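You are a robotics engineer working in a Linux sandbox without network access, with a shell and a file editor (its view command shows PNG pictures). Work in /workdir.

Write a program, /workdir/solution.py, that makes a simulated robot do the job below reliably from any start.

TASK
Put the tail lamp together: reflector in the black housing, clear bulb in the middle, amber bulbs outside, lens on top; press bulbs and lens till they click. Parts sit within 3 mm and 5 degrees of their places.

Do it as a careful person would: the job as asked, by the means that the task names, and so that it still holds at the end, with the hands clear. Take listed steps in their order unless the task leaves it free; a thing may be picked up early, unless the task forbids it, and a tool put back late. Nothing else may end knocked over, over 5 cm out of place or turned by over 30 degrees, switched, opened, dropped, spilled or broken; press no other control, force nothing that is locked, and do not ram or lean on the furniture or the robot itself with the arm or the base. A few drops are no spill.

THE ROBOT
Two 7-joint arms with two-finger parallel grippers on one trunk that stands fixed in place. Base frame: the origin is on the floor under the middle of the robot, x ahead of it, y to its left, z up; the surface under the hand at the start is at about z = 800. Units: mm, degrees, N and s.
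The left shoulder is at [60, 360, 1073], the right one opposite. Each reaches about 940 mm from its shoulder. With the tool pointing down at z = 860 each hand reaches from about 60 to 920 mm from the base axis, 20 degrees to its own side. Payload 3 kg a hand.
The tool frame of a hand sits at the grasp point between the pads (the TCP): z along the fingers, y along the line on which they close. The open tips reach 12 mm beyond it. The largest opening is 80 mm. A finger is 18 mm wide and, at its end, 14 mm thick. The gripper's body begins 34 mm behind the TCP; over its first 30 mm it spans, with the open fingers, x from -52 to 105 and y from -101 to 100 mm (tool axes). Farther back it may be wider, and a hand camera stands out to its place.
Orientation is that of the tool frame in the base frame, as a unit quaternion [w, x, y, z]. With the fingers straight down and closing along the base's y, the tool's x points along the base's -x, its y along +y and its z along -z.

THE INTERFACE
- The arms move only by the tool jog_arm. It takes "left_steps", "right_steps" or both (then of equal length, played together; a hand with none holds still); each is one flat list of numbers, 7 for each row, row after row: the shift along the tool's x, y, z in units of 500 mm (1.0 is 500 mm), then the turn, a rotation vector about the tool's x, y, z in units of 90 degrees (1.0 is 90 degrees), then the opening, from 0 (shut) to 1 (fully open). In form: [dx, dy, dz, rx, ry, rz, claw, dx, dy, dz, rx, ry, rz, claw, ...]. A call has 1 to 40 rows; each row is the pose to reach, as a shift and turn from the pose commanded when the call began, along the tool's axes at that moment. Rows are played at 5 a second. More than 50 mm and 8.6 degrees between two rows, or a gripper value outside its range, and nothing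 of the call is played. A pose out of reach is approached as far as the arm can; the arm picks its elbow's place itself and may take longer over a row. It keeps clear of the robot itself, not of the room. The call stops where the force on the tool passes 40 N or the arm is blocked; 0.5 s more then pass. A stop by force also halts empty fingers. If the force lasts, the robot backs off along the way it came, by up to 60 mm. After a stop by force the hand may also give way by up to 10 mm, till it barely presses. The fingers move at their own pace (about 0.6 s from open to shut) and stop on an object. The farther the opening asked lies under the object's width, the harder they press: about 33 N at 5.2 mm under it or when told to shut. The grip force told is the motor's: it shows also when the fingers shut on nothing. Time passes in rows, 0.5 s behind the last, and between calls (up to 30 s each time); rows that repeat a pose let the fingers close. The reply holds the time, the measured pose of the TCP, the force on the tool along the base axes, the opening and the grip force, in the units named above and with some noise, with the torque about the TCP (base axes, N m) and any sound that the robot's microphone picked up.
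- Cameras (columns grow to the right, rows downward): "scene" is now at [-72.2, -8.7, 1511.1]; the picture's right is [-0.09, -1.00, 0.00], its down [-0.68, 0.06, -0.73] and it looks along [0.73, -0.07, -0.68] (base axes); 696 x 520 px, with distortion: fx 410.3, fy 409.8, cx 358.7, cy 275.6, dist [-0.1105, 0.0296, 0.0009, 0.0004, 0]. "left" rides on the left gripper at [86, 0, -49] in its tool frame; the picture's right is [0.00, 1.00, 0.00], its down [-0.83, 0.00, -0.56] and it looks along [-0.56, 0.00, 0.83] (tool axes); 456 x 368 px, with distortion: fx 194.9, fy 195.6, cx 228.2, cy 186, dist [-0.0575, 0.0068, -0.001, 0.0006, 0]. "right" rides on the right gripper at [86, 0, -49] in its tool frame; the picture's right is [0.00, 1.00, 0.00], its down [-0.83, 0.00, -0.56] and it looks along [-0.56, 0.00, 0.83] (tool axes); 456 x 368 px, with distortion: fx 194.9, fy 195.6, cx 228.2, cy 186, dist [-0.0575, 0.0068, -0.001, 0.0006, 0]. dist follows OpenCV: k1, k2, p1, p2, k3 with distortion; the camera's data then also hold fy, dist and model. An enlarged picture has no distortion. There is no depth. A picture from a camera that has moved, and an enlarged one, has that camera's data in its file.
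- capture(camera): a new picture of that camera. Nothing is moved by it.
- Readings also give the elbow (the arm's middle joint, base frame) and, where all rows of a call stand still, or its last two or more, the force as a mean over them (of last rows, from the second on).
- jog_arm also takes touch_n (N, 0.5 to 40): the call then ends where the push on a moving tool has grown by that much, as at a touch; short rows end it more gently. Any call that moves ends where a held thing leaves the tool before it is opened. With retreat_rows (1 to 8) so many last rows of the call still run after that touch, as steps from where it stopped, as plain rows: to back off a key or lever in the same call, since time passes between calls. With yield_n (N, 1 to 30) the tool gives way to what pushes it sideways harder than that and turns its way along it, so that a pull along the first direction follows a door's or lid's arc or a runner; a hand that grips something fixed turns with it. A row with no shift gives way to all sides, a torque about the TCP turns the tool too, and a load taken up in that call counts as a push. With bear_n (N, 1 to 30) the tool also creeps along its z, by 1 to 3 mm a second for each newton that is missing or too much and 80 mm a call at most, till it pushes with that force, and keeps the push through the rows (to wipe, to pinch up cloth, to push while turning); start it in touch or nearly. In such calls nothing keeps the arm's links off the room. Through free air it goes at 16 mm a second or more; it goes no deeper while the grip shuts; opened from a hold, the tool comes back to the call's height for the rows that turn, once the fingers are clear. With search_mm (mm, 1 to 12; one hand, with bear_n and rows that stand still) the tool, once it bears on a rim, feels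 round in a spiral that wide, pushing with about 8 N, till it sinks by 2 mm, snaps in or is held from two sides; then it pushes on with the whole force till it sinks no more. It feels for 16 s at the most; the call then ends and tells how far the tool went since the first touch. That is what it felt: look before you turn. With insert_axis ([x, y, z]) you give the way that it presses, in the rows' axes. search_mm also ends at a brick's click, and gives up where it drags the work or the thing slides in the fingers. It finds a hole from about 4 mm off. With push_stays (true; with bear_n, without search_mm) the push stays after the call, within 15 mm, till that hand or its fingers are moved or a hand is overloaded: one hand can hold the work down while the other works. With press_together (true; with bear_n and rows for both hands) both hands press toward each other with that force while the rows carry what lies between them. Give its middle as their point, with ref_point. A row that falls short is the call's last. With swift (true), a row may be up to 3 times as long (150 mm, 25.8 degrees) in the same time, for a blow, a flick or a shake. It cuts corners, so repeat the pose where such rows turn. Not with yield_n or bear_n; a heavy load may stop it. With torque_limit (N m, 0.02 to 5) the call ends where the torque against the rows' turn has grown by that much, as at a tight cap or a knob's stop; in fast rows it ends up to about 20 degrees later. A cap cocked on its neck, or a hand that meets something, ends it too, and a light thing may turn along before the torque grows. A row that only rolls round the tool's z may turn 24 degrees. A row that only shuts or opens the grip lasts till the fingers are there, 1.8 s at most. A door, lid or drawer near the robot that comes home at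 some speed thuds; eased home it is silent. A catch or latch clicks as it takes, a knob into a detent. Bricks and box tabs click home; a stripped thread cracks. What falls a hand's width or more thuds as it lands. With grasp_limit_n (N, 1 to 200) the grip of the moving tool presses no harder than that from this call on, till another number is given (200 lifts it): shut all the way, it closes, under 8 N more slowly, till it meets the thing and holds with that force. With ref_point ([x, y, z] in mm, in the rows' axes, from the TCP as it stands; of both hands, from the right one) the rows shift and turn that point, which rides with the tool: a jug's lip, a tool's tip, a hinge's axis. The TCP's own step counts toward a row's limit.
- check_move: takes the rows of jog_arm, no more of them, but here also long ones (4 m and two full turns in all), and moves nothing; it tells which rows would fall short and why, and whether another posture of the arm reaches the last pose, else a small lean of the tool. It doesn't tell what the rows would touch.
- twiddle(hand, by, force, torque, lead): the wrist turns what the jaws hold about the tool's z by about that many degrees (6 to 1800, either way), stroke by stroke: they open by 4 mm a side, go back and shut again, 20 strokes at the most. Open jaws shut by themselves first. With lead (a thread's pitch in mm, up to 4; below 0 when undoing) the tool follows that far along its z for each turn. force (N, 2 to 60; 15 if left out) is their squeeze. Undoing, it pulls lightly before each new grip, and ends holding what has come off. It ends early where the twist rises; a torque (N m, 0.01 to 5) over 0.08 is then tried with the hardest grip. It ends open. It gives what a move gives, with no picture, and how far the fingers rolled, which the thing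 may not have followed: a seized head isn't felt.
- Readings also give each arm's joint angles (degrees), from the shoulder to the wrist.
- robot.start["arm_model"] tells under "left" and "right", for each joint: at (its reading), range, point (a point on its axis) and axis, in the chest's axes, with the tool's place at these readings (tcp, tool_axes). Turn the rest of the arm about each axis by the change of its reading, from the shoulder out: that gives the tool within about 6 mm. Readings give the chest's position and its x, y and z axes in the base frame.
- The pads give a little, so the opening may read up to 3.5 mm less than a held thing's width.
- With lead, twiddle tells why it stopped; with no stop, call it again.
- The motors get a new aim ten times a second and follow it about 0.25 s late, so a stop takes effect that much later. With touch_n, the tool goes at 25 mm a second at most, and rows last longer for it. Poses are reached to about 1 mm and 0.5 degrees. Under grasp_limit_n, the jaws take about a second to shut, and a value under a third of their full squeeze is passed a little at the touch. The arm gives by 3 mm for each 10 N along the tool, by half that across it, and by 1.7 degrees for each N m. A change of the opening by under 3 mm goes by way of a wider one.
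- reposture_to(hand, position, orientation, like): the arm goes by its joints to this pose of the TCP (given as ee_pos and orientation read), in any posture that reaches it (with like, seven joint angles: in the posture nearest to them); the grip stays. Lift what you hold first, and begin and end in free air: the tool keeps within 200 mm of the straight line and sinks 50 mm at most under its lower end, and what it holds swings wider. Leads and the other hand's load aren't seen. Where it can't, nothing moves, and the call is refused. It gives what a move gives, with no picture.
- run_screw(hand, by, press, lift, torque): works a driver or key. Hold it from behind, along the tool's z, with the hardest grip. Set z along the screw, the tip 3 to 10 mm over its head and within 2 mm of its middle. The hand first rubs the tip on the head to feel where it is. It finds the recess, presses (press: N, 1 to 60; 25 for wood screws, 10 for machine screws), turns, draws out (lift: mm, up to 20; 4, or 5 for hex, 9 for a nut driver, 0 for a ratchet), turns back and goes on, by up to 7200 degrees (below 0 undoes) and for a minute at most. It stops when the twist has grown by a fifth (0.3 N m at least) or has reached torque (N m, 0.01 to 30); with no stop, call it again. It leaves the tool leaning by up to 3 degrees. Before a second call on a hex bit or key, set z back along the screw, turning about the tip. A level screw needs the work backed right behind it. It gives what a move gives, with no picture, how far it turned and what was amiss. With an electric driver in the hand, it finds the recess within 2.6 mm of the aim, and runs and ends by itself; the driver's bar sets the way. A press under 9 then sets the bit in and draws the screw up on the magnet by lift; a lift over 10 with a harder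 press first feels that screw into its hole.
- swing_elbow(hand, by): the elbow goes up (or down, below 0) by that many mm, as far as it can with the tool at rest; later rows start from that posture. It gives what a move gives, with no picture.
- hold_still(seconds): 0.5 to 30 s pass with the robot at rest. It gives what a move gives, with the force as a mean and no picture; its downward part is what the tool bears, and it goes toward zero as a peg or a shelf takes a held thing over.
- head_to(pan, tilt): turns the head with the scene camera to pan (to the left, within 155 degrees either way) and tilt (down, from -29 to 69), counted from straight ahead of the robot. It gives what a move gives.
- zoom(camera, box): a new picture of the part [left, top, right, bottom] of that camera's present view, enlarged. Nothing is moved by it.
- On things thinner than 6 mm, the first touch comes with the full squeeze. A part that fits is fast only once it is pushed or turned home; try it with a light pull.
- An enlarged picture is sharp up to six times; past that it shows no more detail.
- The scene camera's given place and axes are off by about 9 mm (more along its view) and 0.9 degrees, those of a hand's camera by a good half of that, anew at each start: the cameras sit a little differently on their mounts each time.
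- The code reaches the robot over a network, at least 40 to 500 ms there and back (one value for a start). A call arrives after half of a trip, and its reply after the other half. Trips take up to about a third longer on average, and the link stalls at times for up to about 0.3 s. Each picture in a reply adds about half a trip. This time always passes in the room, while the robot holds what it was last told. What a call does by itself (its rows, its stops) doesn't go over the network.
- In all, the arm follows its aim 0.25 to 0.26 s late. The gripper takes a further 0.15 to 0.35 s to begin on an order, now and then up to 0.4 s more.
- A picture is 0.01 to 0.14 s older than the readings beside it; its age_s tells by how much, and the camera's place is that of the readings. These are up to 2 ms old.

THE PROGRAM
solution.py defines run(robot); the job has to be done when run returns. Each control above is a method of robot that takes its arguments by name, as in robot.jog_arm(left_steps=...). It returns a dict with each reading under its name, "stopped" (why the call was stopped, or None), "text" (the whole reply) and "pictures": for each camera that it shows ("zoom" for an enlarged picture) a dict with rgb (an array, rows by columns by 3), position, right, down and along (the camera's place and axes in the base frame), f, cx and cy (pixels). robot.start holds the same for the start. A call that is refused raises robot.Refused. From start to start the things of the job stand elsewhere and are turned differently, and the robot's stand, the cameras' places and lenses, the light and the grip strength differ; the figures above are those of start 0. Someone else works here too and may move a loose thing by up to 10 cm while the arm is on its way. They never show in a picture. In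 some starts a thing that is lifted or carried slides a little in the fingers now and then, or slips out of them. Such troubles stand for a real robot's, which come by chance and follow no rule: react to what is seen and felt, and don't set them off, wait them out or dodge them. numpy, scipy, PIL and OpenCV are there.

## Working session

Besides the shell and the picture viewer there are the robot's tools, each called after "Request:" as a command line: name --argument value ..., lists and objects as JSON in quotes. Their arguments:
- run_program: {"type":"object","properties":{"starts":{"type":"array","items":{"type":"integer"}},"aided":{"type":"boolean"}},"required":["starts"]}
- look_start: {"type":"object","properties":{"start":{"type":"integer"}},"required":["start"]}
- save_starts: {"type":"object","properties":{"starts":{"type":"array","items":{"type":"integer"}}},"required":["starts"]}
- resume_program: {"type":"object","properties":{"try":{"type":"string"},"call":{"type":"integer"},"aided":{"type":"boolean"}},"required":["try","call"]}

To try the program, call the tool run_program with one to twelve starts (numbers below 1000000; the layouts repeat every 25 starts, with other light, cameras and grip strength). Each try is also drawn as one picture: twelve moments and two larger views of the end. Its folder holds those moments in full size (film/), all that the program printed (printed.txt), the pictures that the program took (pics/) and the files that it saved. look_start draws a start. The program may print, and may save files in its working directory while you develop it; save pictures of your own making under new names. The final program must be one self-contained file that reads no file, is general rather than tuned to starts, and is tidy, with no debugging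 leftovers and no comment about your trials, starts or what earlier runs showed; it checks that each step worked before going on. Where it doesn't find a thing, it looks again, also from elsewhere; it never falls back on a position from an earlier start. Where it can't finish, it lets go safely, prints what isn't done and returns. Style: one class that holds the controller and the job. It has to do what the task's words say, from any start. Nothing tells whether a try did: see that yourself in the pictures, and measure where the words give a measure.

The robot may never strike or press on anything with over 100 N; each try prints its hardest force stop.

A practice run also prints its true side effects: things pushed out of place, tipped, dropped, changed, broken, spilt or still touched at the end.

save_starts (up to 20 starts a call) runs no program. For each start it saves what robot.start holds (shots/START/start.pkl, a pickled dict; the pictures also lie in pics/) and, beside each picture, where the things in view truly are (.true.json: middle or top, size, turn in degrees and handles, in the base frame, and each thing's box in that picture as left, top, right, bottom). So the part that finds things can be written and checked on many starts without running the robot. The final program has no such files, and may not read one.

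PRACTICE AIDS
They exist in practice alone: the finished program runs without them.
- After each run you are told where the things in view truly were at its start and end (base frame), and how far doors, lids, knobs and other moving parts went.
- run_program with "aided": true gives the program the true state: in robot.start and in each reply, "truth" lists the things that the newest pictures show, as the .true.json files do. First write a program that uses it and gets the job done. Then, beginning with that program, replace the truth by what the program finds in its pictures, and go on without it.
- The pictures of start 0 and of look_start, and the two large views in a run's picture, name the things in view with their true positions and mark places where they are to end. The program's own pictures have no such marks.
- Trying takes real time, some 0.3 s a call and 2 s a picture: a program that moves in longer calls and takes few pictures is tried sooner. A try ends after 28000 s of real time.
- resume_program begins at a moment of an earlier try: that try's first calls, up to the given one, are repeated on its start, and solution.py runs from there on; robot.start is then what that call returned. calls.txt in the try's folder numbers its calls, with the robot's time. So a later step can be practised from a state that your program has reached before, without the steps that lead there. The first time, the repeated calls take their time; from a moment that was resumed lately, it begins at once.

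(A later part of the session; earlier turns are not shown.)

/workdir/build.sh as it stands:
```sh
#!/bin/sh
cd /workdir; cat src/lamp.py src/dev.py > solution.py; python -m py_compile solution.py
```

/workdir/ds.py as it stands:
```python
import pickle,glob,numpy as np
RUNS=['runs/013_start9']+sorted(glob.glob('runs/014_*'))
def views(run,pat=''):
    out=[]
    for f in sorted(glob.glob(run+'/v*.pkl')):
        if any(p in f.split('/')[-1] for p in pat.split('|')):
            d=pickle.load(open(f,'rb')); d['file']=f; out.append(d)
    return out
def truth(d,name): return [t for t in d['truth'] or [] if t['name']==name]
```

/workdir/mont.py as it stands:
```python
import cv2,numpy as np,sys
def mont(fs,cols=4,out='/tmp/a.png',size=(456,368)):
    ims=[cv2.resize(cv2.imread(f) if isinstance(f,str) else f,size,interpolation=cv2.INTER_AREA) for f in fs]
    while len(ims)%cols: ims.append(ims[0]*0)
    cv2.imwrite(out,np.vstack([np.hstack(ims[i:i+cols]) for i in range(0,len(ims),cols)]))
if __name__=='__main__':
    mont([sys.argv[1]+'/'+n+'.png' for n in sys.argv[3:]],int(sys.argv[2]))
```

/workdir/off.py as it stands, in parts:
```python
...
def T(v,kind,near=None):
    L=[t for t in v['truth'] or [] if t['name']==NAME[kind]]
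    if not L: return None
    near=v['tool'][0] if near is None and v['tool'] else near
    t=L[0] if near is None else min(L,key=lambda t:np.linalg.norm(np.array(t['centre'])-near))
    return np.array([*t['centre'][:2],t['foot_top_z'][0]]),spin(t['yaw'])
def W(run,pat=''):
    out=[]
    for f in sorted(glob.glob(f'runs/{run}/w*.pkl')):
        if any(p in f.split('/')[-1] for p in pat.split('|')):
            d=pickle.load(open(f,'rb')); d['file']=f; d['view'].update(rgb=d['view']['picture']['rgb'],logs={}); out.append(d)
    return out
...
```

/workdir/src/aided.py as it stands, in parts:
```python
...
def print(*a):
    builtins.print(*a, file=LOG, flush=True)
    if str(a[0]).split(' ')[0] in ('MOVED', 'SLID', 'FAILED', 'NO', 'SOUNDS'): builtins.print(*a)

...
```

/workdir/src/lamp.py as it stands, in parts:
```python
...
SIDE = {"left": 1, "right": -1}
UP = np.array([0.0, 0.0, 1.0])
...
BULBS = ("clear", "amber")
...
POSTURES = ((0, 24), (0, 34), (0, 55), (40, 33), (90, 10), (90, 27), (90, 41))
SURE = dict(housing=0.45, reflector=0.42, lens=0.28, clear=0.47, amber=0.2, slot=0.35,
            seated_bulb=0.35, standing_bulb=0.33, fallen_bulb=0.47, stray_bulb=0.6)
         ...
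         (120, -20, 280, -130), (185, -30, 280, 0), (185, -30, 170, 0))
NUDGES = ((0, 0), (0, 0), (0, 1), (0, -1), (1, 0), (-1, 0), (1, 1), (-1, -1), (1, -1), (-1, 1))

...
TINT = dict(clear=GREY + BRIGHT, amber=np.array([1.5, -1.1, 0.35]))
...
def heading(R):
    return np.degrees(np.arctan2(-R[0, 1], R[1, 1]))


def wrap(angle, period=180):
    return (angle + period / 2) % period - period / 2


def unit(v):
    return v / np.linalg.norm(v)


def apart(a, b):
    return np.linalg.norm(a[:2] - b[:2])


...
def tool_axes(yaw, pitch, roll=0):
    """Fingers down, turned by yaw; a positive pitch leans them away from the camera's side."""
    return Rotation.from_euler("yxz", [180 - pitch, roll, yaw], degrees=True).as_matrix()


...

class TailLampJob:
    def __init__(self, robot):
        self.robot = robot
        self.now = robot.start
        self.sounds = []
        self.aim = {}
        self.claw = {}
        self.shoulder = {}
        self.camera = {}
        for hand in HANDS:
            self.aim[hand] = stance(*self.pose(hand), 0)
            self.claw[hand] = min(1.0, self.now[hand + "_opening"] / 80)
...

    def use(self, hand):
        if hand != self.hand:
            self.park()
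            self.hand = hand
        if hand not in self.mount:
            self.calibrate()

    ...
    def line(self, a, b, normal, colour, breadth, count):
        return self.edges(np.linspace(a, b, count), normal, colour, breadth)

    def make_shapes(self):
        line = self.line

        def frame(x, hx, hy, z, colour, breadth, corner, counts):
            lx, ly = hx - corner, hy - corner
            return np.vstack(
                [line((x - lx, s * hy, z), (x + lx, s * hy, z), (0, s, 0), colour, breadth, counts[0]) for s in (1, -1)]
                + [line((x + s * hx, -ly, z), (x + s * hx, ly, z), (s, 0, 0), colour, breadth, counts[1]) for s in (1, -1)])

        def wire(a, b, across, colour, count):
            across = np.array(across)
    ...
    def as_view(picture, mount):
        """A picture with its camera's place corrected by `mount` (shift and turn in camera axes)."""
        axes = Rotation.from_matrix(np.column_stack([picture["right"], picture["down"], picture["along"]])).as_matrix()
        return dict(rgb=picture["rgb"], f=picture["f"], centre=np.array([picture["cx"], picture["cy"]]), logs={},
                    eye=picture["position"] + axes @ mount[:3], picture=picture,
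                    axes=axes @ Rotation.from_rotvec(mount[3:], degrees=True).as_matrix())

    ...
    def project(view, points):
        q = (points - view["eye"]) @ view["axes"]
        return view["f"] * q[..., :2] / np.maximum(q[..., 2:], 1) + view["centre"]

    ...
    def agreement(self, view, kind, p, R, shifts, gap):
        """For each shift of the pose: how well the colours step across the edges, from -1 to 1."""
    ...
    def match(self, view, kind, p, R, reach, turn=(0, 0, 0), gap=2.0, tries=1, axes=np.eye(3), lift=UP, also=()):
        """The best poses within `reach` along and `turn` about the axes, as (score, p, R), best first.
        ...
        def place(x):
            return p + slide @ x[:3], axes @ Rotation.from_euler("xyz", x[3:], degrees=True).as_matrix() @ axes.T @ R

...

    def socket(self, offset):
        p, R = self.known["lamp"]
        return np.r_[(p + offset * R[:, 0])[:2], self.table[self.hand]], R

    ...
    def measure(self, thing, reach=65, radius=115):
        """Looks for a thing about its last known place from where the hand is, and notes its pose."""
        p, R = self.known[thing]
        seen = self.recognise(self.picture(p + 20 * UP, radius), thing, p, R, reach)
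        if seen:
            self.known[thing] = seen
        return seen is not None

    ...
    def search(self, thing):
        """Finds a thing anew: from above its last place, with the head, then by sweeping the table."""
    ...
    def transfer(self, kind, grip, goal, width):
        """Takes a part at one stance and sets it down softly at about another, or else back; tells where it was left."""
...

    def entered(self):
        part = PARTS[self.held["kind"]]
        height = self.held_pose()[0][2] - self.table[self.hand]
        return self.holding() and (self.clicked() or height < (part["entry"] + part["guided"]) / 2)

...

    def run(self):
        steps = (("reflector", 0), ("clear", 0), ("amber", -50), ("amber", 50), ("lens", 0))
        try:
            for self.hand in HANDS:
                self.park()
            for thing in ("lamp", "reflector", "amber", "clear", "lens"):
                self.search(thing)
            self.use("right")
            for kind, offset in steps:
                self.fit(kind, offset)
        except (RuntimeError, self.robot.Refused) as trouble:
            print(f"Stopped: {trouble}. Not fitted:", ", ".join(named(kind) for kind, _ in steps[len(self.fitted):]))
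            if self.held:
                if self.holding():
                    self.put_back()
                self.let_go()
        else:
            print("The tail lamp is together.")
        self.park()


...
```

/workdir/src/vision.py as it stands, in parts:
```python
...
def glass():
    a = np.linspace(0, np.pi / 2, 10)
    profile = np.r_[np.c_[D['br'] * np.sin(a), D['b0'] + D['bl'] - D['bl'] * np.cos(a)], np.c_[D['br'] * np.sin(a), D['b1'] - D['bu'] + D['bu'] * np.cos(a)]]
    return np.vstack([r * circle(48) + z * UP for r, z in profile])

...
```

Request:
run_program --starts '[403,406,412,413,414,415,416,417,418,419,420,421]' --aided true

```text
start 403: the program ran to its end; ended at 305 s after 206 calls; force stops 0; side effects: none; picture: runs/040_start403/film.png
truly, at the start (base frame, mm): tail lamp housing middle [756.0, -69.0, 812.0], turned -101.0 degrees; lamp reflector middle [636.0, 86.0, 813.0], turned -85.0 degrees; amber bulb middle [817.0, 103.0, 830.0], turned -76.0 degrees; clear bulb middle [828.0, 60.0, 830.0], turned -76.0 degrees; amber bulb middle [806.0, 146.0, 830.0], turned -76.0 degrees; tail lamp lens middle [655.0, -141.0, 815.0], turned -96.0 degrees; bulb block middle [817.0, 103.0, 809.0], turned -76.0 degrees; new spark plug middle [890.0, -253.0, 810.0], turned -82.0 degrees; used spark plug middle [890.0, -201.0, 810.0], turned -102.0 degrees; blue rag middle [916.0, -342.0, 803.0], its own corners [[844.0, -286.0, 803.0], [864.0, -414.0, 803.0], [990.0, -398.0, 805.0], [971.0, -270.0, 804.0]], 100% lying open; battery pack latch middle [894.0, -450.0, 831.0], turned to -0.0 degrees (shut 0.0, open 14.0); long engine bolt middle [889.0, -60.0, 808.0], turned -80.0 degrees
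truly, at the end (base frame, mm): tail lamp housing middle [756.0, -69.0, 812.0], turned -102.0 degrees; lamp reflector middle [756.0, -69.0, 821.0], turned -101.0 degrees; amber bulb middle [746.0, -118.0, 829.0], turned -100.0 degrees; clear bulb middle [756.0, -69.0, 829.0], turned -102.0 degrees; amber bulb middle [766.0, -20.0, 829.0], turned -101.0 degrees; tail lamp lens middle [756.0, -69.0, 840.0], turned -101.0 degrees
truly, parts that move: battery pack latch turns from 0 (shut) to 14 (open) degrees: -0 at the start, -0 to -0 on the way, -0 at the end; spark plug tester button slides from 0 (shut) to 3 (open) mm: -0 at the start, -0 to -0 on the way, -0 at the end; vice jaw slides from 0 (shut) to 60 (open) mm: 36 at the start, 36 to 36 on the way, 36 at the end; vice handle turns from 0 (shut) to 5400 (open) degrees: 3240 at the start, 3240 to 3240 on the way, 3240 at the end; contact arm of the spark plug tester turns from 0 (shut) to 108 (open) degrees: 108 at the start, 108 to 108 on the way, 108 at the end
The tail lamp is together.
['slid reflector', 'feel reflector'] t=305 cpu=51 pics=70

start 406: the program ran to its end; ended at 348 s after 239 calls; force stops 0; side effects: none; picture: runs/040_start406/film.png
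truly, at the start (base frame, mm): tail lamp housing middle [770.0, -144.0, 812.0], turned -60.0 degrees; lamp reflector middle [648.0, 93.0, 813.0], turned -87.0 degrees; amber bulb middle [764.0, 88.0, 830.0], turned -105.0 degrees; clear bulb middle [752.0, 45.0, 830.0], turned -105.0 degrees; amber bulb middle [775.0, 130.0, 830.0], turned -105.0 degrees; tail lamp lens middle [660.0, -214.0, 815.0], turned -90.0 degrees; bulb block middle [764.0, 88.0, 809.0], turned -105.0 degrees; new spark plug middle [890.0, -253.0, 810.0], turned -82.0 degrees; battery pack latch middle [894.0, -450.0, 831.0], turned to -0.0 degrees (shut 0.0, open 14.0); used spark plug middle [890.0, -201.0, 810.0], turned -102.0 degrees; blue rag middle [916.0, -342.0, 803.0], its own corners [[844.0, -286.0, 803.0], [864.0, -414.0, 803.0], [990.0, -398.0, 805.0], [971.0, -270.0, 804.0]], 100% lying open
truly, at the end (base frame, mm): tail lamp housing middle [770.0, -144.0, 812.0], turned -60.0 degrees; lamp reflector middle [770.0, -144.0, 821.0], turned -60.0 degrees; amber bulb middle [795.0, -187.0, 829.0], turned -59.0 degrees; clear bulb middle [770.0, -144.0, 829.0], turned -60.0 degrees; amber bulb middle [745.0, -101.0, 829.0], turned -62.0 degrees; tail lamp lens middle [770.0, -144.0, 840.0], turned -60.0 degrees
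truly, parts that move: battery pack latch turns from 0 (shut) to 14 (open) degrees: -0 at the start, -0 to -0 on the way, -0 at the end; spark plug tester button slides from 0 (shut) to 3 (open) mm: -0 at the start, -0 to -0 on the way, -0 at the end; vice jaw slides from 0 (shut) to 60 (open) mm: 36 at the start, 36 to 36 on the way, 36 at the end; vice handle turns from 0 (shut) to 5400 (open) degrees: 3240 at the start, 3240 to 3240 on the way, 3240 at the end; contact arm of the spark plug tester turns from 0 (shut) to 108 (open) degrees: 108 at the start, 108 to 108 on the way, 108 at the end
The tail lamp is together.
['STOP stopped in row 6 (right hand): the held thing left the tool; the commanded pose ', 'found [613.  39. 800.] tilt 0 T([614.0, 38.0, 813.0], 0)', 'search lamp', 'slid amber'] t=348 cpu=56 pics=79

start 412: the program ran to its end; ended at 286 s after 198 calls; force stops 0; side effects: none; picture: runs/040_start412/film.png
truly, at the start (base frame, mm): tail lamp housing middle [731.0, -150.0, 812.0], turned 73.0 degrees; lamp reflector middle [647.0, 31.0, 813.0], turned -95.0 degrees; amber bulb middle [740.0, 38.0, 830.0], turned -95.0 degrees; clear bulb middle [736.0, -6.0, 830.0], turned -95.0 degrees; amber bulb middle [744.0, 82.0, 830.0], turned -95.0 degrees; tail lamp lens middle [605.0, -242.0, 815.0], turned 71.0 degrees; bulb block middle [740.0, 38.0, 809.0], turned -95.0 degrees; new spark plug middle [840.0, -303.0, 810.0], turned -82.0 degrees; used spark plug middle [840.0, -251.0, 810.0], turned -102.0 degrees
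truly, at the end (base frame, mm): tail lamp housing middle [735.0, -148.0, 812.0], turned 72.0 degrees; lamp reflector middle [735.0, -148.0, 821.0], turned -108.0 degrees; amber bulb middle [720.0, -196.0, 829.0], turned -107.0 degrees; clear bulb middle [735.0, -148.0, 829.0], turned -108.0 degrees; amber bulb middle [751.0, -101.0, 829.0], turned -108.0 degrees; tail lamp lens middle [735.0, -148.0, 840.0], turned 72.0 degrees
truly, parts that move: battery pack latch turns from 0 (shut) to 14 (open) degrees: -0 at the start, -0 to -0 on the way, -0 at the end; vice jaw slides from 0 (shut) to 60 (open) mm: 36 at the start, 36 to 36 on the way, 36 at the end; vice handle turns from 0 (shut) to 5400 (open) degrees: 3240 at the start, 3240 to 3240 on the way, 3240 at the end; contact arm of the spark plug tester turns from 0 (shut) to 108 (open) degrees: 108 at the start, 108 to 108 on the way, 108 at the end
The tail lamp is together.
['slid reflector', 'feel reflector', 'slid amber'] t=286 cpu=44 pics=62

start 413: the program ran to its end; ended at 266 s after 200 calls; force stops 0; side effects: none; picture: runs/040_start413/film.png
truly, at the start (base frame, mm): tail lamp housing middle [762.0, -144.0, 812.0], turned -92.0 degrees; lamp reflector middle [643.0, -34.0, 813.0], turned -93.0 degrees; amber bulb middle [799.0, 50.0, 830.0], turned -72.0 degrees; clear bulb middle [813.0, 8.0, 830.0], turned -72.0 degrees; amber bulb middle [786.0, 92.0, 830.0], turned -72.0 degrees; tail lamp lens middle [743.0, -361.0, 815.0], turned 31.0 degrees; bulb block middle [799.0, 50.0, 809.0], turned -72.0 degrees; new spark plug middle [890.0, -303.0, 810.0], turned -82.0 degrees; used spark plug middle [890.0, -251.0, 810.0], turned -102.0 degrees; battery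 pack latch middle [895.0, -500.0, 831.0], turned to -0.0 degrees (shut 0.0, open 14.0); blue rag middle [916.0, -392.0, 803.0], its own corners [[844.0, -336.0, 803.0], [864.0, -464.0, 803.0], [990.0, -448.0, 805.0], [971.0, -320.0, 804.0]], 100% lying open
truly, at the end (base frame, mm): tail lamp housing middle [763.0, -144.0, 812.0], turned -93.0 degrees; lamp reflector middle [764.0, -144.0, 821.0], turned -93.0 degrees; amber bulb middle [761.0, -194.0, 829.0], turned -93.0 degrees; clear bulb middle [763.0, -144.0, 829.0], turned -92.0 degrees; amber bulb middle [766.0, -94.0, 829.0], turned -92.0 degrees; tail lamp lens middle [763.0, -144.0, 840.0], turned 88.0 degrees
truly, parts that move: battery pack latch turns from 0 (shut) to 14 (open) degrees: -0 at the start, -0 to -0 on the way, -0 at the end; spark plug tester button slides from 0 (shut) to 3 (open) mm: -0 at the start, -0 to -0 on the way, -0 at the end; vice jaw slides from 0 (shut) to 60 (open) mm: 36 at the start, 36 to 36 on the way, 36 at the end; vice handle turns from 0 (shut) to 5400 (open) degrees: 3240 at the start, 3240 to 3240 on the way, 3240 at the end; contact arm of the spark plug tester turns from 0 (shut) to 108 (open) degrees: 108 at the start, 108 to 108 on the way, 108 at the end
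The tail lamp is together.
[] t=266 cpu=43 pics=62

start 414: the program ran to its end; ended at 288 s after 212 calls; force stops 0; side effects: none; picture: runs/040_start414/film.png
truly, at the start (base frame, mm): tail lamp housing middle [781.0, -107.0, 812.0], turned -101.0 degrees; lamp reflector middle [670.0, -14.0, 813.0], turned 112.0 degrees; amber bulb middle [810.0, 65.0, 830.0], turned -73.0 degrees; clear bulb middle [823.0, 23.0, 830.0], turned -73.0 degrees; amber bulb middle [798.0, 107.0, 830.0], turned -73.0 degrees; tail lamp lens middle [636.0, -220.0, 815.0], turned -86.0 degrees
truly, at the end (base frame, mm): tail lamp housing middle [781.0, -107.0, 812.0], turned -101.0 degrees; lamp reflector middle [780.0, -107.0, 821.0], turned 79.0 degrees; amber bulb middle [771.0, -156.0, 829.0], turned -100.0 degrees; clear bulb middle [781.0, -107.0, 829.0], turned -101.0 degrees; amber bulb middle [790.0, -58.0, 829.0], turned -101.0 degrees; tail lamp lens middle [781.0, -107.0, 840.0], turned -100.0 degrees
truly, parts that move: battery pack latch turns from 0 (shut) to 14 (open) degrees: -0 at the start, -0 to -0 on the way, -0 at the end; vice jaw slides from 0 (shut) to 60 (open) mm: 36 at the start, 36 to 36 on the way, 36 at the end; contact arm of the spark plug tester turns from 0 (shut) to 108 (open) degrees: 108 at the start, 108 to 108 on the way, 108 at the end; vice handle turns from 0 (shut) to 5400 (open) degrees: 3240 at the start, 3240 to 3240 on the way, 3240 at the end
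The tail lamp is together.
['search reflector'] t=288 cpu=53 pics=73

start 415: the program ran to its end; ended at 291 s after 196 calls; force stops 0; side effects: none; picture: runs/040_start415/film.png
truly, at the start (base frame, mm): tail lamp housing middle [776.0, -228.0, 812.0], turned 88.0 degrees; lamp reflector middle [685.0, -68.0, 813.0], turned -100.0 degrees; amber bulb middle [775.0, -13.0, 830.0], turned -96.0 degrees; clear bulb middle [771.0, -57.0, 830.0], turned -96.0 degrees; amber bulb middle [780.0, 30.0, 830.0], turned -96.0 degrees; tail lamp lens middle [648.0, -263.0, 815.0], turned -82.0 degrees; bulb block middle [775.0, -13.0, 809.0], turned -96.0 degrees
truly, at the end (base frame, mm): tail lamp housing middle [778.0, -227.0, 812.0], turned 88.0 degrees; lamp reflector middle [778.0, -228.0, 821.0], turned -93.0 degrees; amber bulb middle [776.0, -277.0, 829.0], turned -92.0 degrees; clear bulb middle [778.0, -227.0, 829.0], turned -93.0 degrees; amber bulb middle [780.0, -177.0, 829.0], turned -94.0 degrees; tail lamp lens middle [778.0, -227.0, 840.0], turned -92.0 degrees
truly, parts that move: battery pack latch turns from 0 (shut) to 14 (open) degrees: -0 at the start, -0 to -0 on the way, -0 at the end; spark plug tester button slides from 0 (shut) to 3 (open) mm: -0 at the start, -0 to -0 on the way, -0 at the end; vice jaw slides from 0 (shut) to 60 (open) mm: 36 at the start, 36 to 36 on the way, 36 at the end; vice handle turns from 0 (shut) to 5400 (open) degrees: 3240 at the start, 3240 to 3240 on the way, 3240 at the end; contact arm of the spark plug tester turns from 0 (shut) to 108 (open) degrees: 108 at the start, 108 to 108 on the way, 108 at the end
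The tail lamp is together.
[] t=291 cpu=44 pics=62

start 416: the program ran to its end; ended at 357 s after 219 calls; force stops 0; side effects: none; picture: runs/040_start416/film.png
truly, at the start (base frame, mm): tail lamp housing middle [734.0, -81.0, 812.0], turned -90.0 degrees; lamp reflector middle [607.0, -13.0, 813.0], turned -173.0 degrees; amber bulb middle [782.0, 102.0, 830.0], turned -75.0 degrees; clear bulb middle [793.0, 60.0, 830.0], turned -75.0 degrees; amber bulb middle [771.0, 145.0, 830.0], turned -75.0 degrees; tail lamp lens middle [635.0, -200.0, 815.0], turned 78.0 degrees; bulb block middle [782.0, 102.0, 809.0], turned -75.0 degrees
truly, at the end (base frame, mm): tail lamp housing middle [735.0, -80.0, 812.0], turned -90.0 degrees; lamp reflector middle [735.0, -80.0, 821.0], turned -90.0 degrees; amber bulb middle [735.0, -130.0, 829.0], turned -89.0 degrees; clear bulb middle [735.0, -80.0, 829.0], turned -90.0 degrees; amber bulb middle [735.0, -30.0, 829.0], turned -89.0 degrees; tail lamp lens middle [735.0, -80.0, 840.0], turned 91.0 degrees
truly, parts that move: battery pack latch turns from 0 (shut) to 14 (open) degrees: -0 at the start, -0 to -0 on the way, -0 at the end; contact arm of the spark plug tester turns from 0 (shut) to 108 (open) degrees: 108 at the start, 108 to 108 on the way, 108 at the end; vice jaw slides from 0 (shut) to 60 (open) mm: 36 at the start, 36 to 36 on the way, 36 at the end; vice handle turns from 0 (shut) to 5400 (open) degrees: 3240 at the start, 3240 to 3240 on the way, 3240 at the end
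The tail lamp is together.
['slid amber'] t=357 cpu=51 pics=70

start 417: the program ran to its end; ended at 320 s after 211 calls; force stops 0; side effects: none; picture: runs/040_start417/film.png
truly, at the start (base frame, mm): tail lamp housing middle [732.0, -266.0, 812.0], turned -107.0 degrees; lamp reflector middle [603.0, -90.0, 813.0], turned -84.0 degrees; amber bulb middle [764.0, -56.0, 830.0], turned -79.0 degrees; clear bulb middle [773.0, -99.0, 830.0], turned -79.0 degrees; amber bulb middle [756.0, -13.0, 830.0], turned -79.0 degrees; tail lamp lens middle [575.0, -269.0, 815.0], turned 91.0 degrees; bulb block middle [764.0, -56.0, 809.0], turned -79.0 degrees; vice jaw middle [950.0, 44.0, 868.0], slid to 36.0 (shut 0.0, open 60.0); new spark plug middle [840.0, -403.0, 810.0], turned -82.0 degrees; used spark plug middle [840.0, -351.0, 810.0], turned -102.0 degrees; vice handle middle [950.0, 53.0, 852.0], turned to 3240.0 degrees (shut 0.0, open 5400.0)
truly, at the end (base frame, mm): tail lamp housing middle [735.0, -267.0, 812.0], turned -108.0 degrees; lamp reflector middle [735.0, -266.0, 821.0], turned -107.0 degrees; amber bulb middle [720.0, -314.0, 829.0], turned -108.0 degrees; clear bulb middle [735.0, -267.0, 829.0], turned -107.0 degrees; amber bulb middle [751.0, -219.0, 829.0], turned -106.0 degrees; tail lamp lens middle [735.0, -267.0, 840.0], turned 73.0 degrees
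truly, parts that move: vice jaw slides from 0 (shut) to 60 (open) mm: 36 at the start, 36 to 36 on the way, 36 at the end; vice handle turns from 0 (shut) to 5400 (open) degrees: 3240 at the start, 3240 to 3240 on the way, 3240 at the end; battery pack latch turns from 0 (shut) to 14 (open) degrees: -0 at the start, -0 to -0 on the way, -0 at the end; spark plug tester button slides from 0 (shut) to 3 (open) mm: -0 at the start, -0 to -0 on the way, -0 at the end; contact arm of the spark plug tester turns from 0 (shut) to 108 (open) degrees: 108 at the start, 108 to 108 on the way, 108 at the end
The tail lamp is together.
['feel reflector'] t=320 cpu=45 pics=62

start 418: the program ran to its end; ended at 293 s after 227 calls; force stops 0; side effects: none; picture: runs/040_start418/film.png
truly, at the start (base frame, mm): tail lamp housing middle [732.0, -165.0, 812.0], turned -84.0 degrees; lamp reflector middle [628.0, 35.0, 813.0], turned -86.0 degrees; amber bulb middle [710.0, 68.0, 830.0], turned -92.0 degrees; clear bulb middle [709.0, 24.0, 830.0], turned -92.0 degrees; amber bulb middle [711.0, 112.0, 830.0], turned -92.0 degrees; tail lamp lens middle [614.0, -250.0, 815.0], turned -71.0 degrees; bulb block middle [710.0, 68.0, 809.0], turned -92.0 degrees; used spark plug middle [840.0, -251.0, 810.0], turned -102.0 degrees; new spark plug middle [840.0, -303.0, 810.0], turned -82.0 degrees; long engine bolt middle [839.0, -110.0, 808.0], turned -80.0 degrees; blue rag middle [866.0, -392.0, 803.0], its own corners [[794.0, -336.0, 803.0], [814.0, -464.0, 803.0], [940.0, -448.0, 805.0], [921.0, -320.0, 804.0]], 100% lying open
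truly, at the end (base frame, mm): tail lamp housing middle [732.0, -165.0, 812.0], turned -84.0 degrees; lamp reflector middle [732.0, -165.0, 821.0], turned -84.0 degrees; amber bulb middle [737.0, -215.0, 829.0], turned -85.0 degrees; clear bulb middle [732.0, -165.0, 829.0], turned -85.0 degrees; amber bulb middle [727.0, -116.0, 829.0], turned -84.0 degrees; tail lamp lens middle [732.0, -165.0, 840.0], turned -84.0 degrees
truly, parts that move: battery pack latch turns from 0 (shut) to 14 (open) degrees: -0 at the start, -0 to -0 on the way, -0 at the end; spark plug tester button slides from 0 (shut) to 3 (open) mm: -0 at the start, -0 to -0 on the way, -0 at the end; vice jaw slides from 0 (shut) to 60 (open) mm: 36 at the start, 36 to 36 on the way, 36 at the end; vice handle turns from 0 (shut) to 5400 (open) degrees: 3240 at the start, 3240 to 3240 on the way, 3240 at the end; contact arm of the spark plug tester turns from 0 (shut) to 108 (open) degrees: 108 at the start, 108 to 108 on the way, 108 at the end
The tail lamp is together.
['STOP stopped in row 6 (right hand): the held thing left the tool; the commanded pose ', 'found [645.  37. 800.] tilt 0 T([645.0, 37.0, 813.0], 0)', 'search lamp', 'slid amber'] t=293 cpu=51 pics=71

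start 419: the program ran to its end; ended at 372 s after 246 calls; force stops 0; side effects: none; picture: runs/040_start419/film.png
truly, at the start (base frame, mm): tail lamp housing middle [754.0, -105.0, 812.0], turned -102.0 degrees; lamp reflector middle [644.0, 70.0, 813.0], turned -76.0 degrees; amber bulb middle [752.0, 77.0, 830.0], turned -104.0 degrees; clear bulb middle [741.0, 34.0, 830.0], turned -104.0 degrees; amber bulb middle [763.0, 119.0, 830.0], turned -104.0 degrees; tail lamp lens middle [642.0, -114.0, 815.0], turned -86.0 degrees; new spark plug middle [890.0, -253.0, 810.0], turned -82.0 degrees; used spark plug middle [890.0, -201.0, 810.0], turned -102.0 degrees; blue rag middle [916.0, -342.0, 803.0], its own corners [[844.0, -286.0, 803.0], [864.0, -414.0, 803.0], [990.0, -398.0, 805.0], [971.0, -270.0, 804.0]], 100% lying open; long engine bolt middle [889.0, -60.0, 808.0], turned -80.0 degrees; bulb block middle [752.0, 77.0, 809.0], turned -104.0 degrees; battery pack latch middle [894.0, -450.0, 831.0], turned to -0.0 degrees (shut 0.0, open 14.0); wire brush middle [980.0, -150.0, 820.0], turned -87.0 degrees
truly, at the end (base frame, mm): tail lamp housing middle [752.0, -105.0, 812.0], turned -101.0 degrees; lamp reflector middle [752.0, -105.0, 821.0], turned -101.0 degrees; amber bulb middle [742.0, -154.0, 829.0], turned -101.0 degrees; clear bulb middle [752.0, -105.0, 829.0], turned -102.0 degrees; amber bulb middle [762.0, -56.0, 829.0], turned -101.0 degrees; tail lamp lens middle [752.0, -105.0, 840.0], turned -101.0 degrees
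truly, parts that move: battery pack latch turns from 0 (shut) to 14 (open) degrees: -0 at the start, -0 to -0 on the way, -0 at the end; spark plug tester button slides from 0 (shut) to 3 (open) mm: -0 at the start, -0 to -0 on the way, -0 at the end; vice jaw slides from 0 (shut) to 60 (open) mm: 36 at the start, 36 to 36 on the way, 36 at the end; vice handle turns from 0 (shut) to 5400 (open) degrees: 3240 at the start, 3240 to 3240 on the way, 3240 at the end; contact arm of the spark plug tester turns from 0 (shut) to 108 (open) degrees: 108 at the start, 108 to 108 on the way, 108 at the end
The tail lamp is together.
['STOP stopped in row 6 (right hand): the held thing left the tool; the commanded pose ', 'found [644.  71. 800.] tilt 0 T([645.0, 70.0, 813.0], 0)', 'search lamp', 'slid clear'] t=372 cpu=56 pics=77

start 420: the program ran to its end; ended at 265 s after 213 calls; force stops 0; side effects: none; picture: runs/040_start420/film.png
truly, at the start (base frame, mm): tail lamp housing middle [737.0, -247.0, 812.0], turned -85.0 degrees; lamp reflector middle [601.0, -83.0, 813.0], turned -91.0 degrees; amber bulb middle [724.0, -75.0, 830.0], turned -104.0 degrees; clear bulb middle [713.0, -118.0, 830.0], turned -104.0 degrees; amber bulb middle [735.0, -33.0, 830.0], turned -104.0 degrees; tail lamp lens middle [639.0, -270.0, 815.0], turned -97.0 degrees; bulb block middle [724.0, -75.0, 809.0], turned -104.0 degrees; vice jaw middle [950.0, 44.0, 868.0], slid to 36.0 (shut 0.0, open 60.0)
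truly, at the end (base frame, mm): tail lamp housing middle [739.0, -252.0, 812.0], turned -85.0 degrees; lamp reflector middle [739.0, -252.0, 821.0], turned -85.0 degrees; amber bulb middle [743.0, -302.0, 829.0], turned -86.0 degrees; clear bulb middle [739.0, -252.0, 829.0], turned -84.0 degrees; amber bulb middle [734.0, -202.0, 829.0], turned -85.0 degrees; tail lamp lens middle [739.0, -252.0, 840.0], turned -85.0 degrees
truly, parts that move: vice jaw slides from 0 (shut) to 60 (open) mm: 36 at the start, 36 to 36 on the way, 36 at the end; spark plug tester button slides from 0 (shut) to 3 (open) mm: -0 at the start, -0 to -0 on the way, -0 at the end; vice handle turns from 0 (shut) to 5400 (open) degrees: 3240 at the start, 3240 to 3240 on the way, 3240 at the end; contact arm of the spark plug tester turns from 0 (shut) to 108 (open) degrees: 108 at the start, 108 to 108 on the way, 108 at the end
The tail lamp is together.
[] t=265 cpu=50 pics=64

start 421: the program ran to its end; ended at 342 s after 218 calls; force stops 0; side effects: none; picture: runs/040_start421/film.png
truly, at the start (base frame, mm): tail lamp housing middle [711.0, -161.0, 812.0], turned -80.0 degrees; lamp reflector middle [631.0, 87.0, 813.0], turned 81.0 degrees; amber bulb middle [770.0, 109.0, 830.0], turned -88.0 degrees; clear bulb middle [772.0, 65.0, 830.0], turned -88.0 degrees; amber bulb middle [769.0, 153.0, 830.0], turned -88.0 degrees; tail lamp lens middle [590.0, -143.0, 815.0], turned -83.0 degrees; bulb block middle [770.0, 109.0, 809.0], turned -88.0 degrees
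truly, at the end (base frame, mm): tail lamp housing middle [712.0, -159.0, 812.0], turned -80.0 degrees; lamp reflector middle [712.0, -159.0, 821.0], turned 99.0 degrees; amber bulb middle [721.0, -208.0, 829.0], turned -81.0 degrees; clear bulb middle [712.0, -159.0, 829.0], turned -80.0 degrees; amber bulb middle [704.0, -110.0, 829.0], turned -81.0 degrees; tail lamp lens middle [712.0, -159.0, 840.0], turned -81.0 degrees
truly, parts that move: battery pack latch turns from 0 (shut) to 14 (open) degrees: -0 at the start, -0 to -0 on the way, -0 at the end; vice jaw slides from 0 (shut) to 60 (open) mm: 36 at the start, 36 to 36 on the way, 36 at the end; contact arm of the spark plug tester turns from 0 (shut) to 108 (open) degrees: 108 at the start, 108 to 108 on the way, 108 at the end; vice handle turns from 0 (shut) to 5400 (open) degrees: 3240 at the start, 3240 to 3240 on the way, 3240 at the end
The tail lamp is together.
['slid reflector'] t=342 cpu=51 pics=70
```

```bash
cd /workdir && cp src/lamp.py src/lamp_v7.py && awk 'length>125 {print FILENAME": "FNR": "length}' src/lamp.py | wc -l; awk 'length>125 {print FNR": "$0}' src/lamp.py; python - <<'EOF'
import ast,re
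src=open('/workdir/src/lamp.py').read(); t=ast.parse(src)
for n in ast.walk(t):
    if isinstance(n,ast.FunctionDef):
        if len(re.findall(r'\b'+n.name+r'\b',src))<2: print('unused def',n.name)
        st={x.id for x in ast.walk(n) if isinstance(x,ast.Name) and isinstance(x.ctx,ast.Store)}|{a.arg for a in n.args.args}
        ld={x.id for x in ast.walk(n) if isinstance(x,ast.Name) and isinstance(x.ctx,ast.Load)}
        u=st-ld-{'_','self'}
        if u: print(n.name,'unused',u)
for n in t.body:
    if isinstance(n,ast.Assign):
        k=n.targets[0].id
        if len(re.findall(r'\b'+k+r'\b',src))<2: print('unused const',k)
for k in re.findall(r'(\w+)=[\d.]+',re.search(r'SURE = dict\((.*?)\)',src,re.S).group(1)): print(k,src.count('"'+k+'"'))
print([ (n.name, n.end_lineno-n.lineno+1) for n in ast.walk(t) if isinstance(n,ast.FunctionDef) and n.end_lineno-n.lineno>28])
print([n.name for n in ast.walk(t) if isinstance(n,ast.FunctionDef) and not ast.get_docstring(n)])
EOF
```

```text
18
143:         lengths = np.maximum(np.linalg.norm(ways[:, :3], axis=1) / step, np.linalg.norm(ways[:, 3:], axis=1) / min(7.5, 1.5 * step))
146:         stances = np.column_stack([np.interp(np.arange(1, count + 1) * marks[-1] / count, marks, column) for column in path.T])
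150:             rows = [[*(back @ (q - start)[:3] / 500), *(Rotation.from_matrix(back @ tool_axes(*q[3:])).as_rotvec(degrees=True) / 90),
283:             rows += [self.line(width * side + UP, width * side + 5 * UP, side, TINT["clear"], 9, 4) for side in (across, -across)]
374:             table = np.mean([[self.agreement(v, kind, *place(np.r_[middle, t]), (shifts - middle) @ slide.T, mesh) for t in turns]
384:                 ticks = [np.clip(c + step * s * np.array([0, -1, 1]), -l, l) if l else [0] for c, s, l in zip(x, scale, limits)]
447:             found = [self.match(view, kind, q, Q, (12, 12, depth), (0, 0, 3), gap=3, lift=unit(eye - q))[0] for _, q, Q in found]
486:         score, p, _ = self.match(self.picture(middle, 130, view["camera"]), kind, middle, row, (110, 6, 0), gap=3, tries=4, axes=row)[0]
569:                 _, p, R = self.match(view, kind, p, R, (3, 3, 24 if first else 3), (0, 0, 1), gap=1.5, lift=unit(view["eye"] - p))[0]
577:                 seen = [(self.project(self.as_view(picture, x[:6]), placed) - pixels).ravel() * weight for picture, pixels, weight in sightings]
614:                 grips = [(facing + off, pitch, 0.2 * abs(off) + abs(pitch + 24)) for off in range(-40, 41, 5) for pitch in range(-35, -10, 5)]
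616:                 grips = [(wrap(heading(S)) + half, pitch, abs(pitch)) for half in (-180, 0, 180) for pitch in (0, 10, -10, -20)]
624:                     options.append((cost + 2 * strain + 0.05 * abs(end - yaw) + 0.03 * abs(end + 90 * SIDE[hand]), hand, yaw, pitch, end))
658:                 if abs(self.now[hand + "_opening"] - part["width"]) < 4 and self.measure(kind, 10, 35 if kind in BULBS else 115):
676:             found += self.match(view, shape, np.r_[spot[:2], table + height], R, (reach, reach, 0), (0, 0, 180 if tilt else 0),
684:         found = [self.match(view, shape, p, R, (4, 4, 4), (24, 24, 90), gap=1.8, axes=R, lift=R[:, 2], also=also)[0] for _, p, R in found]
841:                 p = self.transfer(kind, grip, np.r_[place + 22 * UP, grip[3] + wrap(heading(home) - heading(R)), pitch, 0], width)
970:             score, q, Q = self.match(self.picture(p + 30 * UP, 40), kind, p + (seat + 2) * UP, R, (3, 3, 3), gap=1, axes=R)[0]
unused def __init__
housing 1
reflector 6
lens 11
clear 9
amber 12
slot 2
seated_bulb 1
standing_bulb 3
fallen_bulb 1
stray_bulb 2
[('make_shapes', 37), ('match', 36), ('recover_bulb', 35)]
['spin', 'heading', 'wrap', 'unit', 'apart', 'circle', 'offset_by', 'named', 'run', '__init__', 'pose', 'jog', 'lift', 'jaws', 'rise', 'park', 'use', 'bearing', 'line', 'make_shapes', 'project', 'log_colours', 'socket', 'in_lamp', 'over_lamp', 'fitted_tops', 'look_twice', 'held_pose', 'holding', 'entered', 'let_go', 'clicked', 'run', 'frame', 'wire', 'stem', 'place', 'rate', 'gripped', 'cost', 'errors']
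```

```bash
cd /workdir && python - <<'EOF'
from off import *
for run in ('040_start420','040_start412','040_start417'):
    last=None
    for d in W(run):
        t=T(d,'housing') if d['truth'] else None
        if t is None: continue
        if last is None or apart(t[0],last)>0.9:
            print(run,d['file'].split('/')[-1],t[0],round(heading(t[1]),1)); last=t[0]
EOF
```

```text
040_start420 w001_search:lamp_survey:lamp.pkl [ 737. -247.  800.] -85.0
040_start420 w033_fit:clear_sits_in_lamp:clear.pkl [ 737. -252.  800.] -85.0
040_start420 w035_pick:amber_approach:amber.pkl [ 738. -252.  800.] -85.0
040_start420 w044_fit:amber_sits_in_lamp:amber.pkl [ 738. -251.  800.] -85.0
040_start420 w056_fit:amber_sits_in_lamp:amber.pkl [ 738. -252.  800.] -85.0
040_start420 w064_fit:lens_sits_in_lamp:lens.pkl [ 739. -252.  800.] -85.0
040_start412 w001_search:lamp_survey:lamp.pkl [ 731. -150.  800.] 73.0
040_start412 w021_fit:reflector_sits_in_lamp:reflector.pkl [ 733. -149.  800.] 72.0
040_start412 w031_fit:clear_sits_in_lamp:clear.pkl [ 734. -150.  800.] 72.0
040_start412 w042_fit:amber_sits_in_lamp:amber.pkl [ 734. -149.  800.] 72.0
040_start412 w062_fit:lens_sits_in_lamp:lens.pkl [ 735. -148.  800.] 72.0
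040_start417 w001_search:lamp_survey:lamp.pkl [ 732. -266.  800.] -107.0
040_start417 w021_fit:reflector_sits_in_lamp:reflector.pkl [ 735. -266.  800.] -107.0
040_start417 w031_fit:clear_sits_in_lamp:clear.pkl [ 734. -267.  800.] -107.0
040_start417 w033_pick:amber_approach:amber.pkl [ 735. -267.  800.] -107.0
040_start417 w042_fit:amber_sits_in_lamp:amber.pkl [ 734. -266.  800.] -107.0
040_start417 w054_fit:amber_sits_in_lamp:amber.pkl [ 735. -267.  800.] -108.0
```

```bash
cd /workdir && awk '/^> fit \(clear/{f=1} /^> fit \(amber/{f=0} f' runs/040_start420/log.txt | cut -c1-210 | sed -n '/> lower_in/,$p'
```

```text
> lower_in (0)
> sight_lamp (0)
    110.5 r  [706.6, -115.1, 899.1] F [0.2, 0.0, -0.3] M [-0.01, -0.01, 0.0] op 19.0 13.6 q47 109.3 -121.9   
    112.6 r  [714.3, -248.6, 901.3] F [0.8, 0.4, 0.5] M [0.03, -0.01, -0.01] op 19.0 13.5 q47 119.2 -159.5   
    pic 28 lower_in_sight_lamp
      match reflector (135, 135, 0) (0.69 [ 737.46 -246.25  806.81] yaw94.7) tilt0.0 [0.33, 0.32]
      match reflector (6, 6, 0) (0.69 [ 737.51 -246.19  806.81] yaw94.7) tilt0.0 []
< sight_lamp True
> sight_slot (0)
    pic 29 lower_in_sight_slot
      match slot (2.5, 2.5, 0) (0.78 [ 737.15 -246.49  798.81] yaw94.7) tilt0.0 []
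> slid ()
    pic 30 lower_in_slid
      match clear (1, 2, 0) (0.67 [ 719.72 -247.77  864.12] yaw94.6) tilt0.2 []
      match clear (8, 2, 10) (0.66 [ 719.77 -247.79  864.12] yaw94.6) tilt0.2 []
      match clear (3, 1, 3) (0.66 [ 719.86 -247.78  865.26] yaw95.9) tilt1.5 []
< slid False
    115.7 r  [731.8, -247.6, 899.6] F [0.7, 0.2, -0.4] M [-0.02, 0.02, -0.02] op 19.0 14.1 q47 115.1 -160.6   
    117.9 r {'touch_n': 4} [732.4, -247.7, 862.6] F [-0.1, 0.0, -0.6] M [0.01, 0.02, 0.03] op 19.0 13.2 q47 114.3 -160.7   
> in_place (lamp)
    pic 31 lower_in_in_place:lamp
      match reflector (10, 10, 0) (0.60 [ 737.53 -246.23  806.81] yaw94.7) tilt0.0 [0.13, 0.07]
      match reflector (6, 6, 0) (0.60 [ 737.53 -246.26  806.81] yaw94.7) tilt0.0 []
< in_place True
> slid ()
    pic 32 lower_in_slid
      match clear (1, 2, 0) (0.70 [ 737.45 -247.16  825.38] yaw94.6) tilt0.3 []
      match clear (8, 2, 10) (0.71 [ 737.54 -247.11  825.6 ] yaw94.6) tilt0.3 []
      match clear (3, 1, 3) (0.71 [ 737.62 -247.1   826.14] yaw94.2) tilt1.1 []
< slid False
    120.0 r {'touch_n': 4} [733.1, -246.5, 854.2] F [-0.1, 0.9, -0.6] M [-0.01, 0.01, 0.01] op 19.0 14.3 q47 113.8 -160.3   
    121.0 r {'touch_n': 4} [732.1, -246.4, 855.2] F [0.1, -0.1, -0.9] M [0.0, -0.01, -0.01] op 19.0 13.7 q47 114.1 -160.2   
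    121.9 r {'touch_n': 4} [732.0, -246.4, 855.1] F [0.3, 0.1, -0.3] M [0.01, 0.01, -0.06] op 19.0 14.3 q47 114.3 -159.8   
    122.9 r {'touch_n': 4} [732.3, -247.6, 855.2] F [-0.2, 1.0, -0.7] M [0.02, 0.0, 0.0] op 19.0 13.5 q47 114.4 -159.9   
    123.8 r {'touch_n': 4} [732.3, -247.7, 855.2] F [-0.3, 0.6, -0.2] M [0.03, 0.0, 0.0] op 19.0 13.6 q47 114.2 -160.7   
    125.6 r {'touch_n': 4} [732.2, -246.7, 848.7] F [1.4, 0.0, 2.0] M [-0.05, 0.03, 0.0] op 19.0 13.3 q47 114.0 -160.2   
< lower_in True
    126.8 r  [731.9, -246.2, 848.7] F [-0.1, 0.5, 3.3] M [-0.03, 0.0, 0.0] op 34.0 0.1 q47 114.0 -160.1   
> sits_in_lamp (clear 0)
    127.9 r  [733.1, -247.0, 875.7] F [0.6, 0.1, 0.3] M [0.01, 0.0, 0.03] op 34.2 0.0 q47 114.5 -161.0   
    128.9 r  [733.3, -247.1, 877.0] F [0.1, 0.0, -0.2] M [0.03, 0.02, 0.0] op 34.2 0.1 q47 114.5 -161.0   
    pic 33 fit:clear_sits_in_lamp:clear
      match reflector (10, 10, 0) (0.64 [ 737.87 -251.42  806.81] yaw95.0) tilt0.0 [0.12, 0.12]
      match reflector (6, 6, 0) (0.64 [ 737.9  -251.46  806.81] yaw95.0) tilt0.0 []
    pic 34 fit:clear_sits_in_lamp:clear
      match clear (3, 3, 3) (0.60 [ 737.04 -251.65  806.88] yaw95.0) tilt0.0 []
< sits_in_lamp True
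> press_home (clear 0)
    131.4 r  [733.5, -246.6, 876.8] F [-0.3, -0.3, -0.5] M [0.01, 0.03, 0.04] op 0.2 13.3 q47 114.4 -160.4   
    132.7 r {'touch_n': 4} [727.6, -251.3, 863.4] F [-0.8, -0.3, -0.4] M [-0.03, 0.0, -0.02] op 0.2 13.4 q47 115.5 -159.9   
    133.6 r {'touch_n': 4} [728.2, -252.2, 864.9] F [-0.4, -0.2, -0.6] M [-0.01, -0.03, 0.01] op 0.2 13.3 q47 115.6 -160.5   
    134.6 r {'touch_n': 4} [728.3, -252.1, 865.1] F [-0.6, -0.4, -0.3] M [-0.01, 0.01, 0.02] op 0.2 13.4 q47 115.6 -160.5   
    135.6 r {'touch_n': 4} [729.1, -252.3, 865.1] F [0.6, 0.1, 0.0] M [-0.01, 0.01, -0.01] op 0.2 13.6 q47 115.3 -160.6   
    137.0 r {'touch_n': 3} [729.2, -251.7, 861.1] F [-0.6, -0.3, -0.2] M [0.01, -0.02, 0.0] op 0.2 13.3 q47 115.2 -160.3 stopped in row 5 (right hand): the force snap 
> press ()
    138.2 r  [729.1, -252.3, 882.0] F [-0.1, 0.9, 0.1] M [-0.03, -0.02, 0.0] op 0.2 12.7 q47 115.7 -161.0   
< press_home True
```

```bash
cd /workdir && python - <<'EOF'
s=open('src/lamp.py').read()
def rep(a,b):
    global s
    assert s.count(a)==1,(s.count(a),a)
    s=s.replace(a,b)
rep('''SURE = dict(housing''','''# Scores from which a match is believed.
SURE = dict(housing''')
rep('''NUDGES = (''','''# Side steps that are tried in turn where a bulb does not enter its slot.
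NUDGES = (''')
rep('''        lengths = np.maximum(np.linalg.norm(ways[:, :3], axis=1) / step, np.linalg.norm(ways[:, 3:], axis=1) / min(7.5, 1.5 * step))
        marks = np.r_[0, np.cumsum(lengths)]
        count = max(1, int(np.ceil(marks[-1])))
        stances = np.column_stack([np.interp(np.arange(1, count + 1) * marks[-1] / count, marks, column) for column in path.T])
''','''        shifts, turns = np.linalg.norm(ways[:, :3], axis=1), np.linalg.norm(ways[:, 3:], axis=1)
        marks = np.r_[0, np.cumsum(np.maximum(shifts / step, turns / min(7.5, 1.5 * step)))]
        count = max(1, int(np.ceil(marks[-1])))
        ticks = np.arange(1, count + 1) * marks[-1] / count
        stances = np.column_stack([np.interp(ticks, marks, column) for column in path.T])
''')
rep('''            rows = [[*(back @ (q - start)[:3] / 500), *(Rotation.from_matrix(back @ tool_axes(*q[3:])).as_rotvec(degrees=True) / 90),
                     self.claw[hand]] for q in leg]
''','''            rows = [[*(back @ (q - start)[:3] / 500),
                     *(Rotation.from_matrix(back @ tool_axes(*q[3:])).as_rotvec(degrees=True) / 90),
                     self.claw[hand]] for q in leg]
''')
rep('''            rows += [self.line(width * side + UP, width * side + 5 * UP, side, TINT["clear"], 9, 4) for side in (across, -across)]
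''','''            rows += [self.line(width * side + UP, width * side + 5 * UP, side, TINT["clear"], 9, 4)
                     for side in (across, -across)]
''')
rep('''            table = np.mean([[self.agreement(v, kind, *place(np.r_[middle, t]), (shifts - middle) @ slide.T, mesh) for t in turns]
                             for v in (view, *also)], 0)
''','''            table = np.mean([[self.agreement(v, kind, *place(np.r_[middle, t]), (shifts - middle) @ slide.T, mesh)
                              for t in turns] for v in (view, *also)], 0)
''')
rep('''                ticks = [np.clip(c + step * s * np.array([0, -1, 1]), -l, l) if l else [0] for c, s, l in zip(x, scale, limits)]
''','''                ticks = [np.clip(c + step * s * np.array([0, -1, 1]), -l, l) if l else [0]
                         for c, s, l in zip(x, scale, limits)]
''')
rep('''            found = [self.match(view, kind, q, Q, (12, 12, depth), (0, 0, 3), gap=3, lift=unit(eye - q))[0] for _, q, Q in found]
''','''            found = [self.match(view, kind, q, Q, (12, 12, depth), (0, 0, 3), gap=3, lift=unit(eye - q))[0]
                     for _, q, Q in found]
''')
rep('''        score, p, _ = self.match(self.picture(middle, 130, view["camera"]), kind, middle, row, (110, 6, 0), gap=3, tries=4, axes=row)[0]
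''','''        closer = self.picture(middle, 130, view["camera"])
        score, p, _ = self.match(closer, kind, middle, row, (110, 6, 0), gap=3, tries=4, axes=row)[0]
''')
rep('''                _, p, R = self.match(view, kind, p, R, (3, 3, 24 if first else 3), (0, 0, 1), gap=1.5, lift=unit(view["eye"] - p))[0]
''','''                reach = 3, 3, 24 if first else 3
                _, p, R = self.match(view, kind, p, R, reach, (0, 0, 1), gap=1.5, lift=unit(view["eye"] - p))[0]
''')
rep('''                seen = [(self.project(self.as_view(picture, x[:6]), placed) - pixels).ravel() * weight for picture, pixels, weight in sightings]
''','''                seen = [(self.project(self.as_view(picture, x[:6]), placed) - pixels).ravel() * weight
                        for picture, pixels, weight in sightings]
''')
rep('''                grips = [(facing + off, pitch, 0.2 * abs(off) + abs(pitch + 24)) for off in range(-40, 41, 5) for pitch in range(-35, -10, 5)]
''','''                grips = [(facing + off, pitch, 0.2 * abs(off) + abs(pitch + 24))
                         for off in range(-40, 41, 5) for pitch in range(-35, -10, 5)]
''')
rep('''                grips = [(wrap(heading(S)) + half, pitch, abs(pitch)) for half in (-180, 0, 180) for pitch in (0, 10, -10, -20)]
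''','''                grips = [(wrap(heading(S)) + half, pitch, abs(pitch))
                         for half in (-180, 0, 180) for pitch in (0, 10, -10, -20)]
''')
rep('''                    options.append((cost + 2 * strain + 0.05 * abs(end - yaw) + 0.03 * abs(end + 90 * SIDE[hand]), hand, yaw, pitch, end))
''','''                    total = cost + 2 * strain + 0.05 * abs(end - yaw) + 0.03 * abs(end + 90 * SIDE[hand])
                    options.append((total, hand, yaw, pitch, end))
''')
rep('''                if abs(self.now[hand + "_opening"] - part["width"]) < 4 and self.measure(kind, 10, 35 if kind in BULBS else 115):
''','''                gripped = abs(self.now[hand + "_opening"] - part["width"]) < 4
                if gripped and self.measure(kind, 10, 35 if kind in BULBS else 115):
''')
rep('''            found += self.match(view, shape, np.r_[spot[:2], table + height], R, (reach, reach, 0), (0, 0, 180 if tilt else 0),
                                gap=3, tries=1 + reach // 50, also=also)
''','''            found += self.match(view, shape, np.r_[spot[:2], table + height], R, (reach, reach, 0),
                                (0, 0, 180 if tilt else 0), gap=3, tries=1 + reach // 50, also=also)
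''')
rep('''        found = [self.match(view, shape, p, R, (4, 4, 4), (24, 24, 90), gap=1.8, axes=R, lift=R[:, 2], also=also)[0] for _, p, R in found]
''','''        found = [self.match(view, shape, p, R, (4, 4, 4), (24, 24, 90), gap=1.8, axes=R, lift=R[:, 2], also=also)[0]
                 for _, p, R in found]
''')
rep('''                p = self.transfer(kind, grip, np.r_[place + 22 * UP, grip[3] + wrap(heading(home) - heading(R)), pitch, 0], width)
''','''                yaw = grip[3] + wrap(heading(home) - heading(R))
                p = self.transfer(kind, grip, np.r_[place + 22 * UP, yaw, pitch, 0], width)
''')
rep('''            score, q, Q = self.match(self.picture(p + 30 * UP, 40), kind, p + (seat + 2) * UP, R, (3, 3, 3), gap=1, axes=R)[0]
''','''            view = self.picture(p + 30 * UP, 40)
            score, _, _ = self.match(view, kind, p + (seat + 2) * UP, R, (3, 3, 3), gap=1, axes=R)[0]
''')
rep('''class TailLampJob:
''','''class TailLampJob:
    """Drives the arms and the cameras, and fits the parts one after the other."""

''')
rep('''    def use(self, hand):
''','''    def use(self, hand):
        """Makes this the working hand, with the other one out of the way."""
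''')
rep('''    def socket(self, offset):
''','''    def socket(self, offset):
        """The pose, on the table, of the place that lies `offset` along the lamp from its middle."""
''')
rep('''    def make_shapes(self):
''','''    def make_shapes(self):
        """The edges of each part in its own axes, and points on a bulb's glass."""
''')
rep('''    def entered(self):
''','''    def entered(self):
        """Whether the held part has passed the rim of its place."""
''')
rep('''    def run(self):
''','''    def run(self):
        """Does the job; where it cannot go on, it sets down what it holds and tells what is left."""
''')
open('src/lamp.py','w').write(s)
EOF
awk 'length>120 {print FNR": "length}' src/lamp.py | tr '\n' ' '; ./build.sh
```

```text
241: 124 245: 121 250: 123 255: 125 287: 122 361: 121 491: 123 507: 121 512: 121 636: 121 714: 124 741: 121 764: 122 788: 125 819: 124 996: 121 
```

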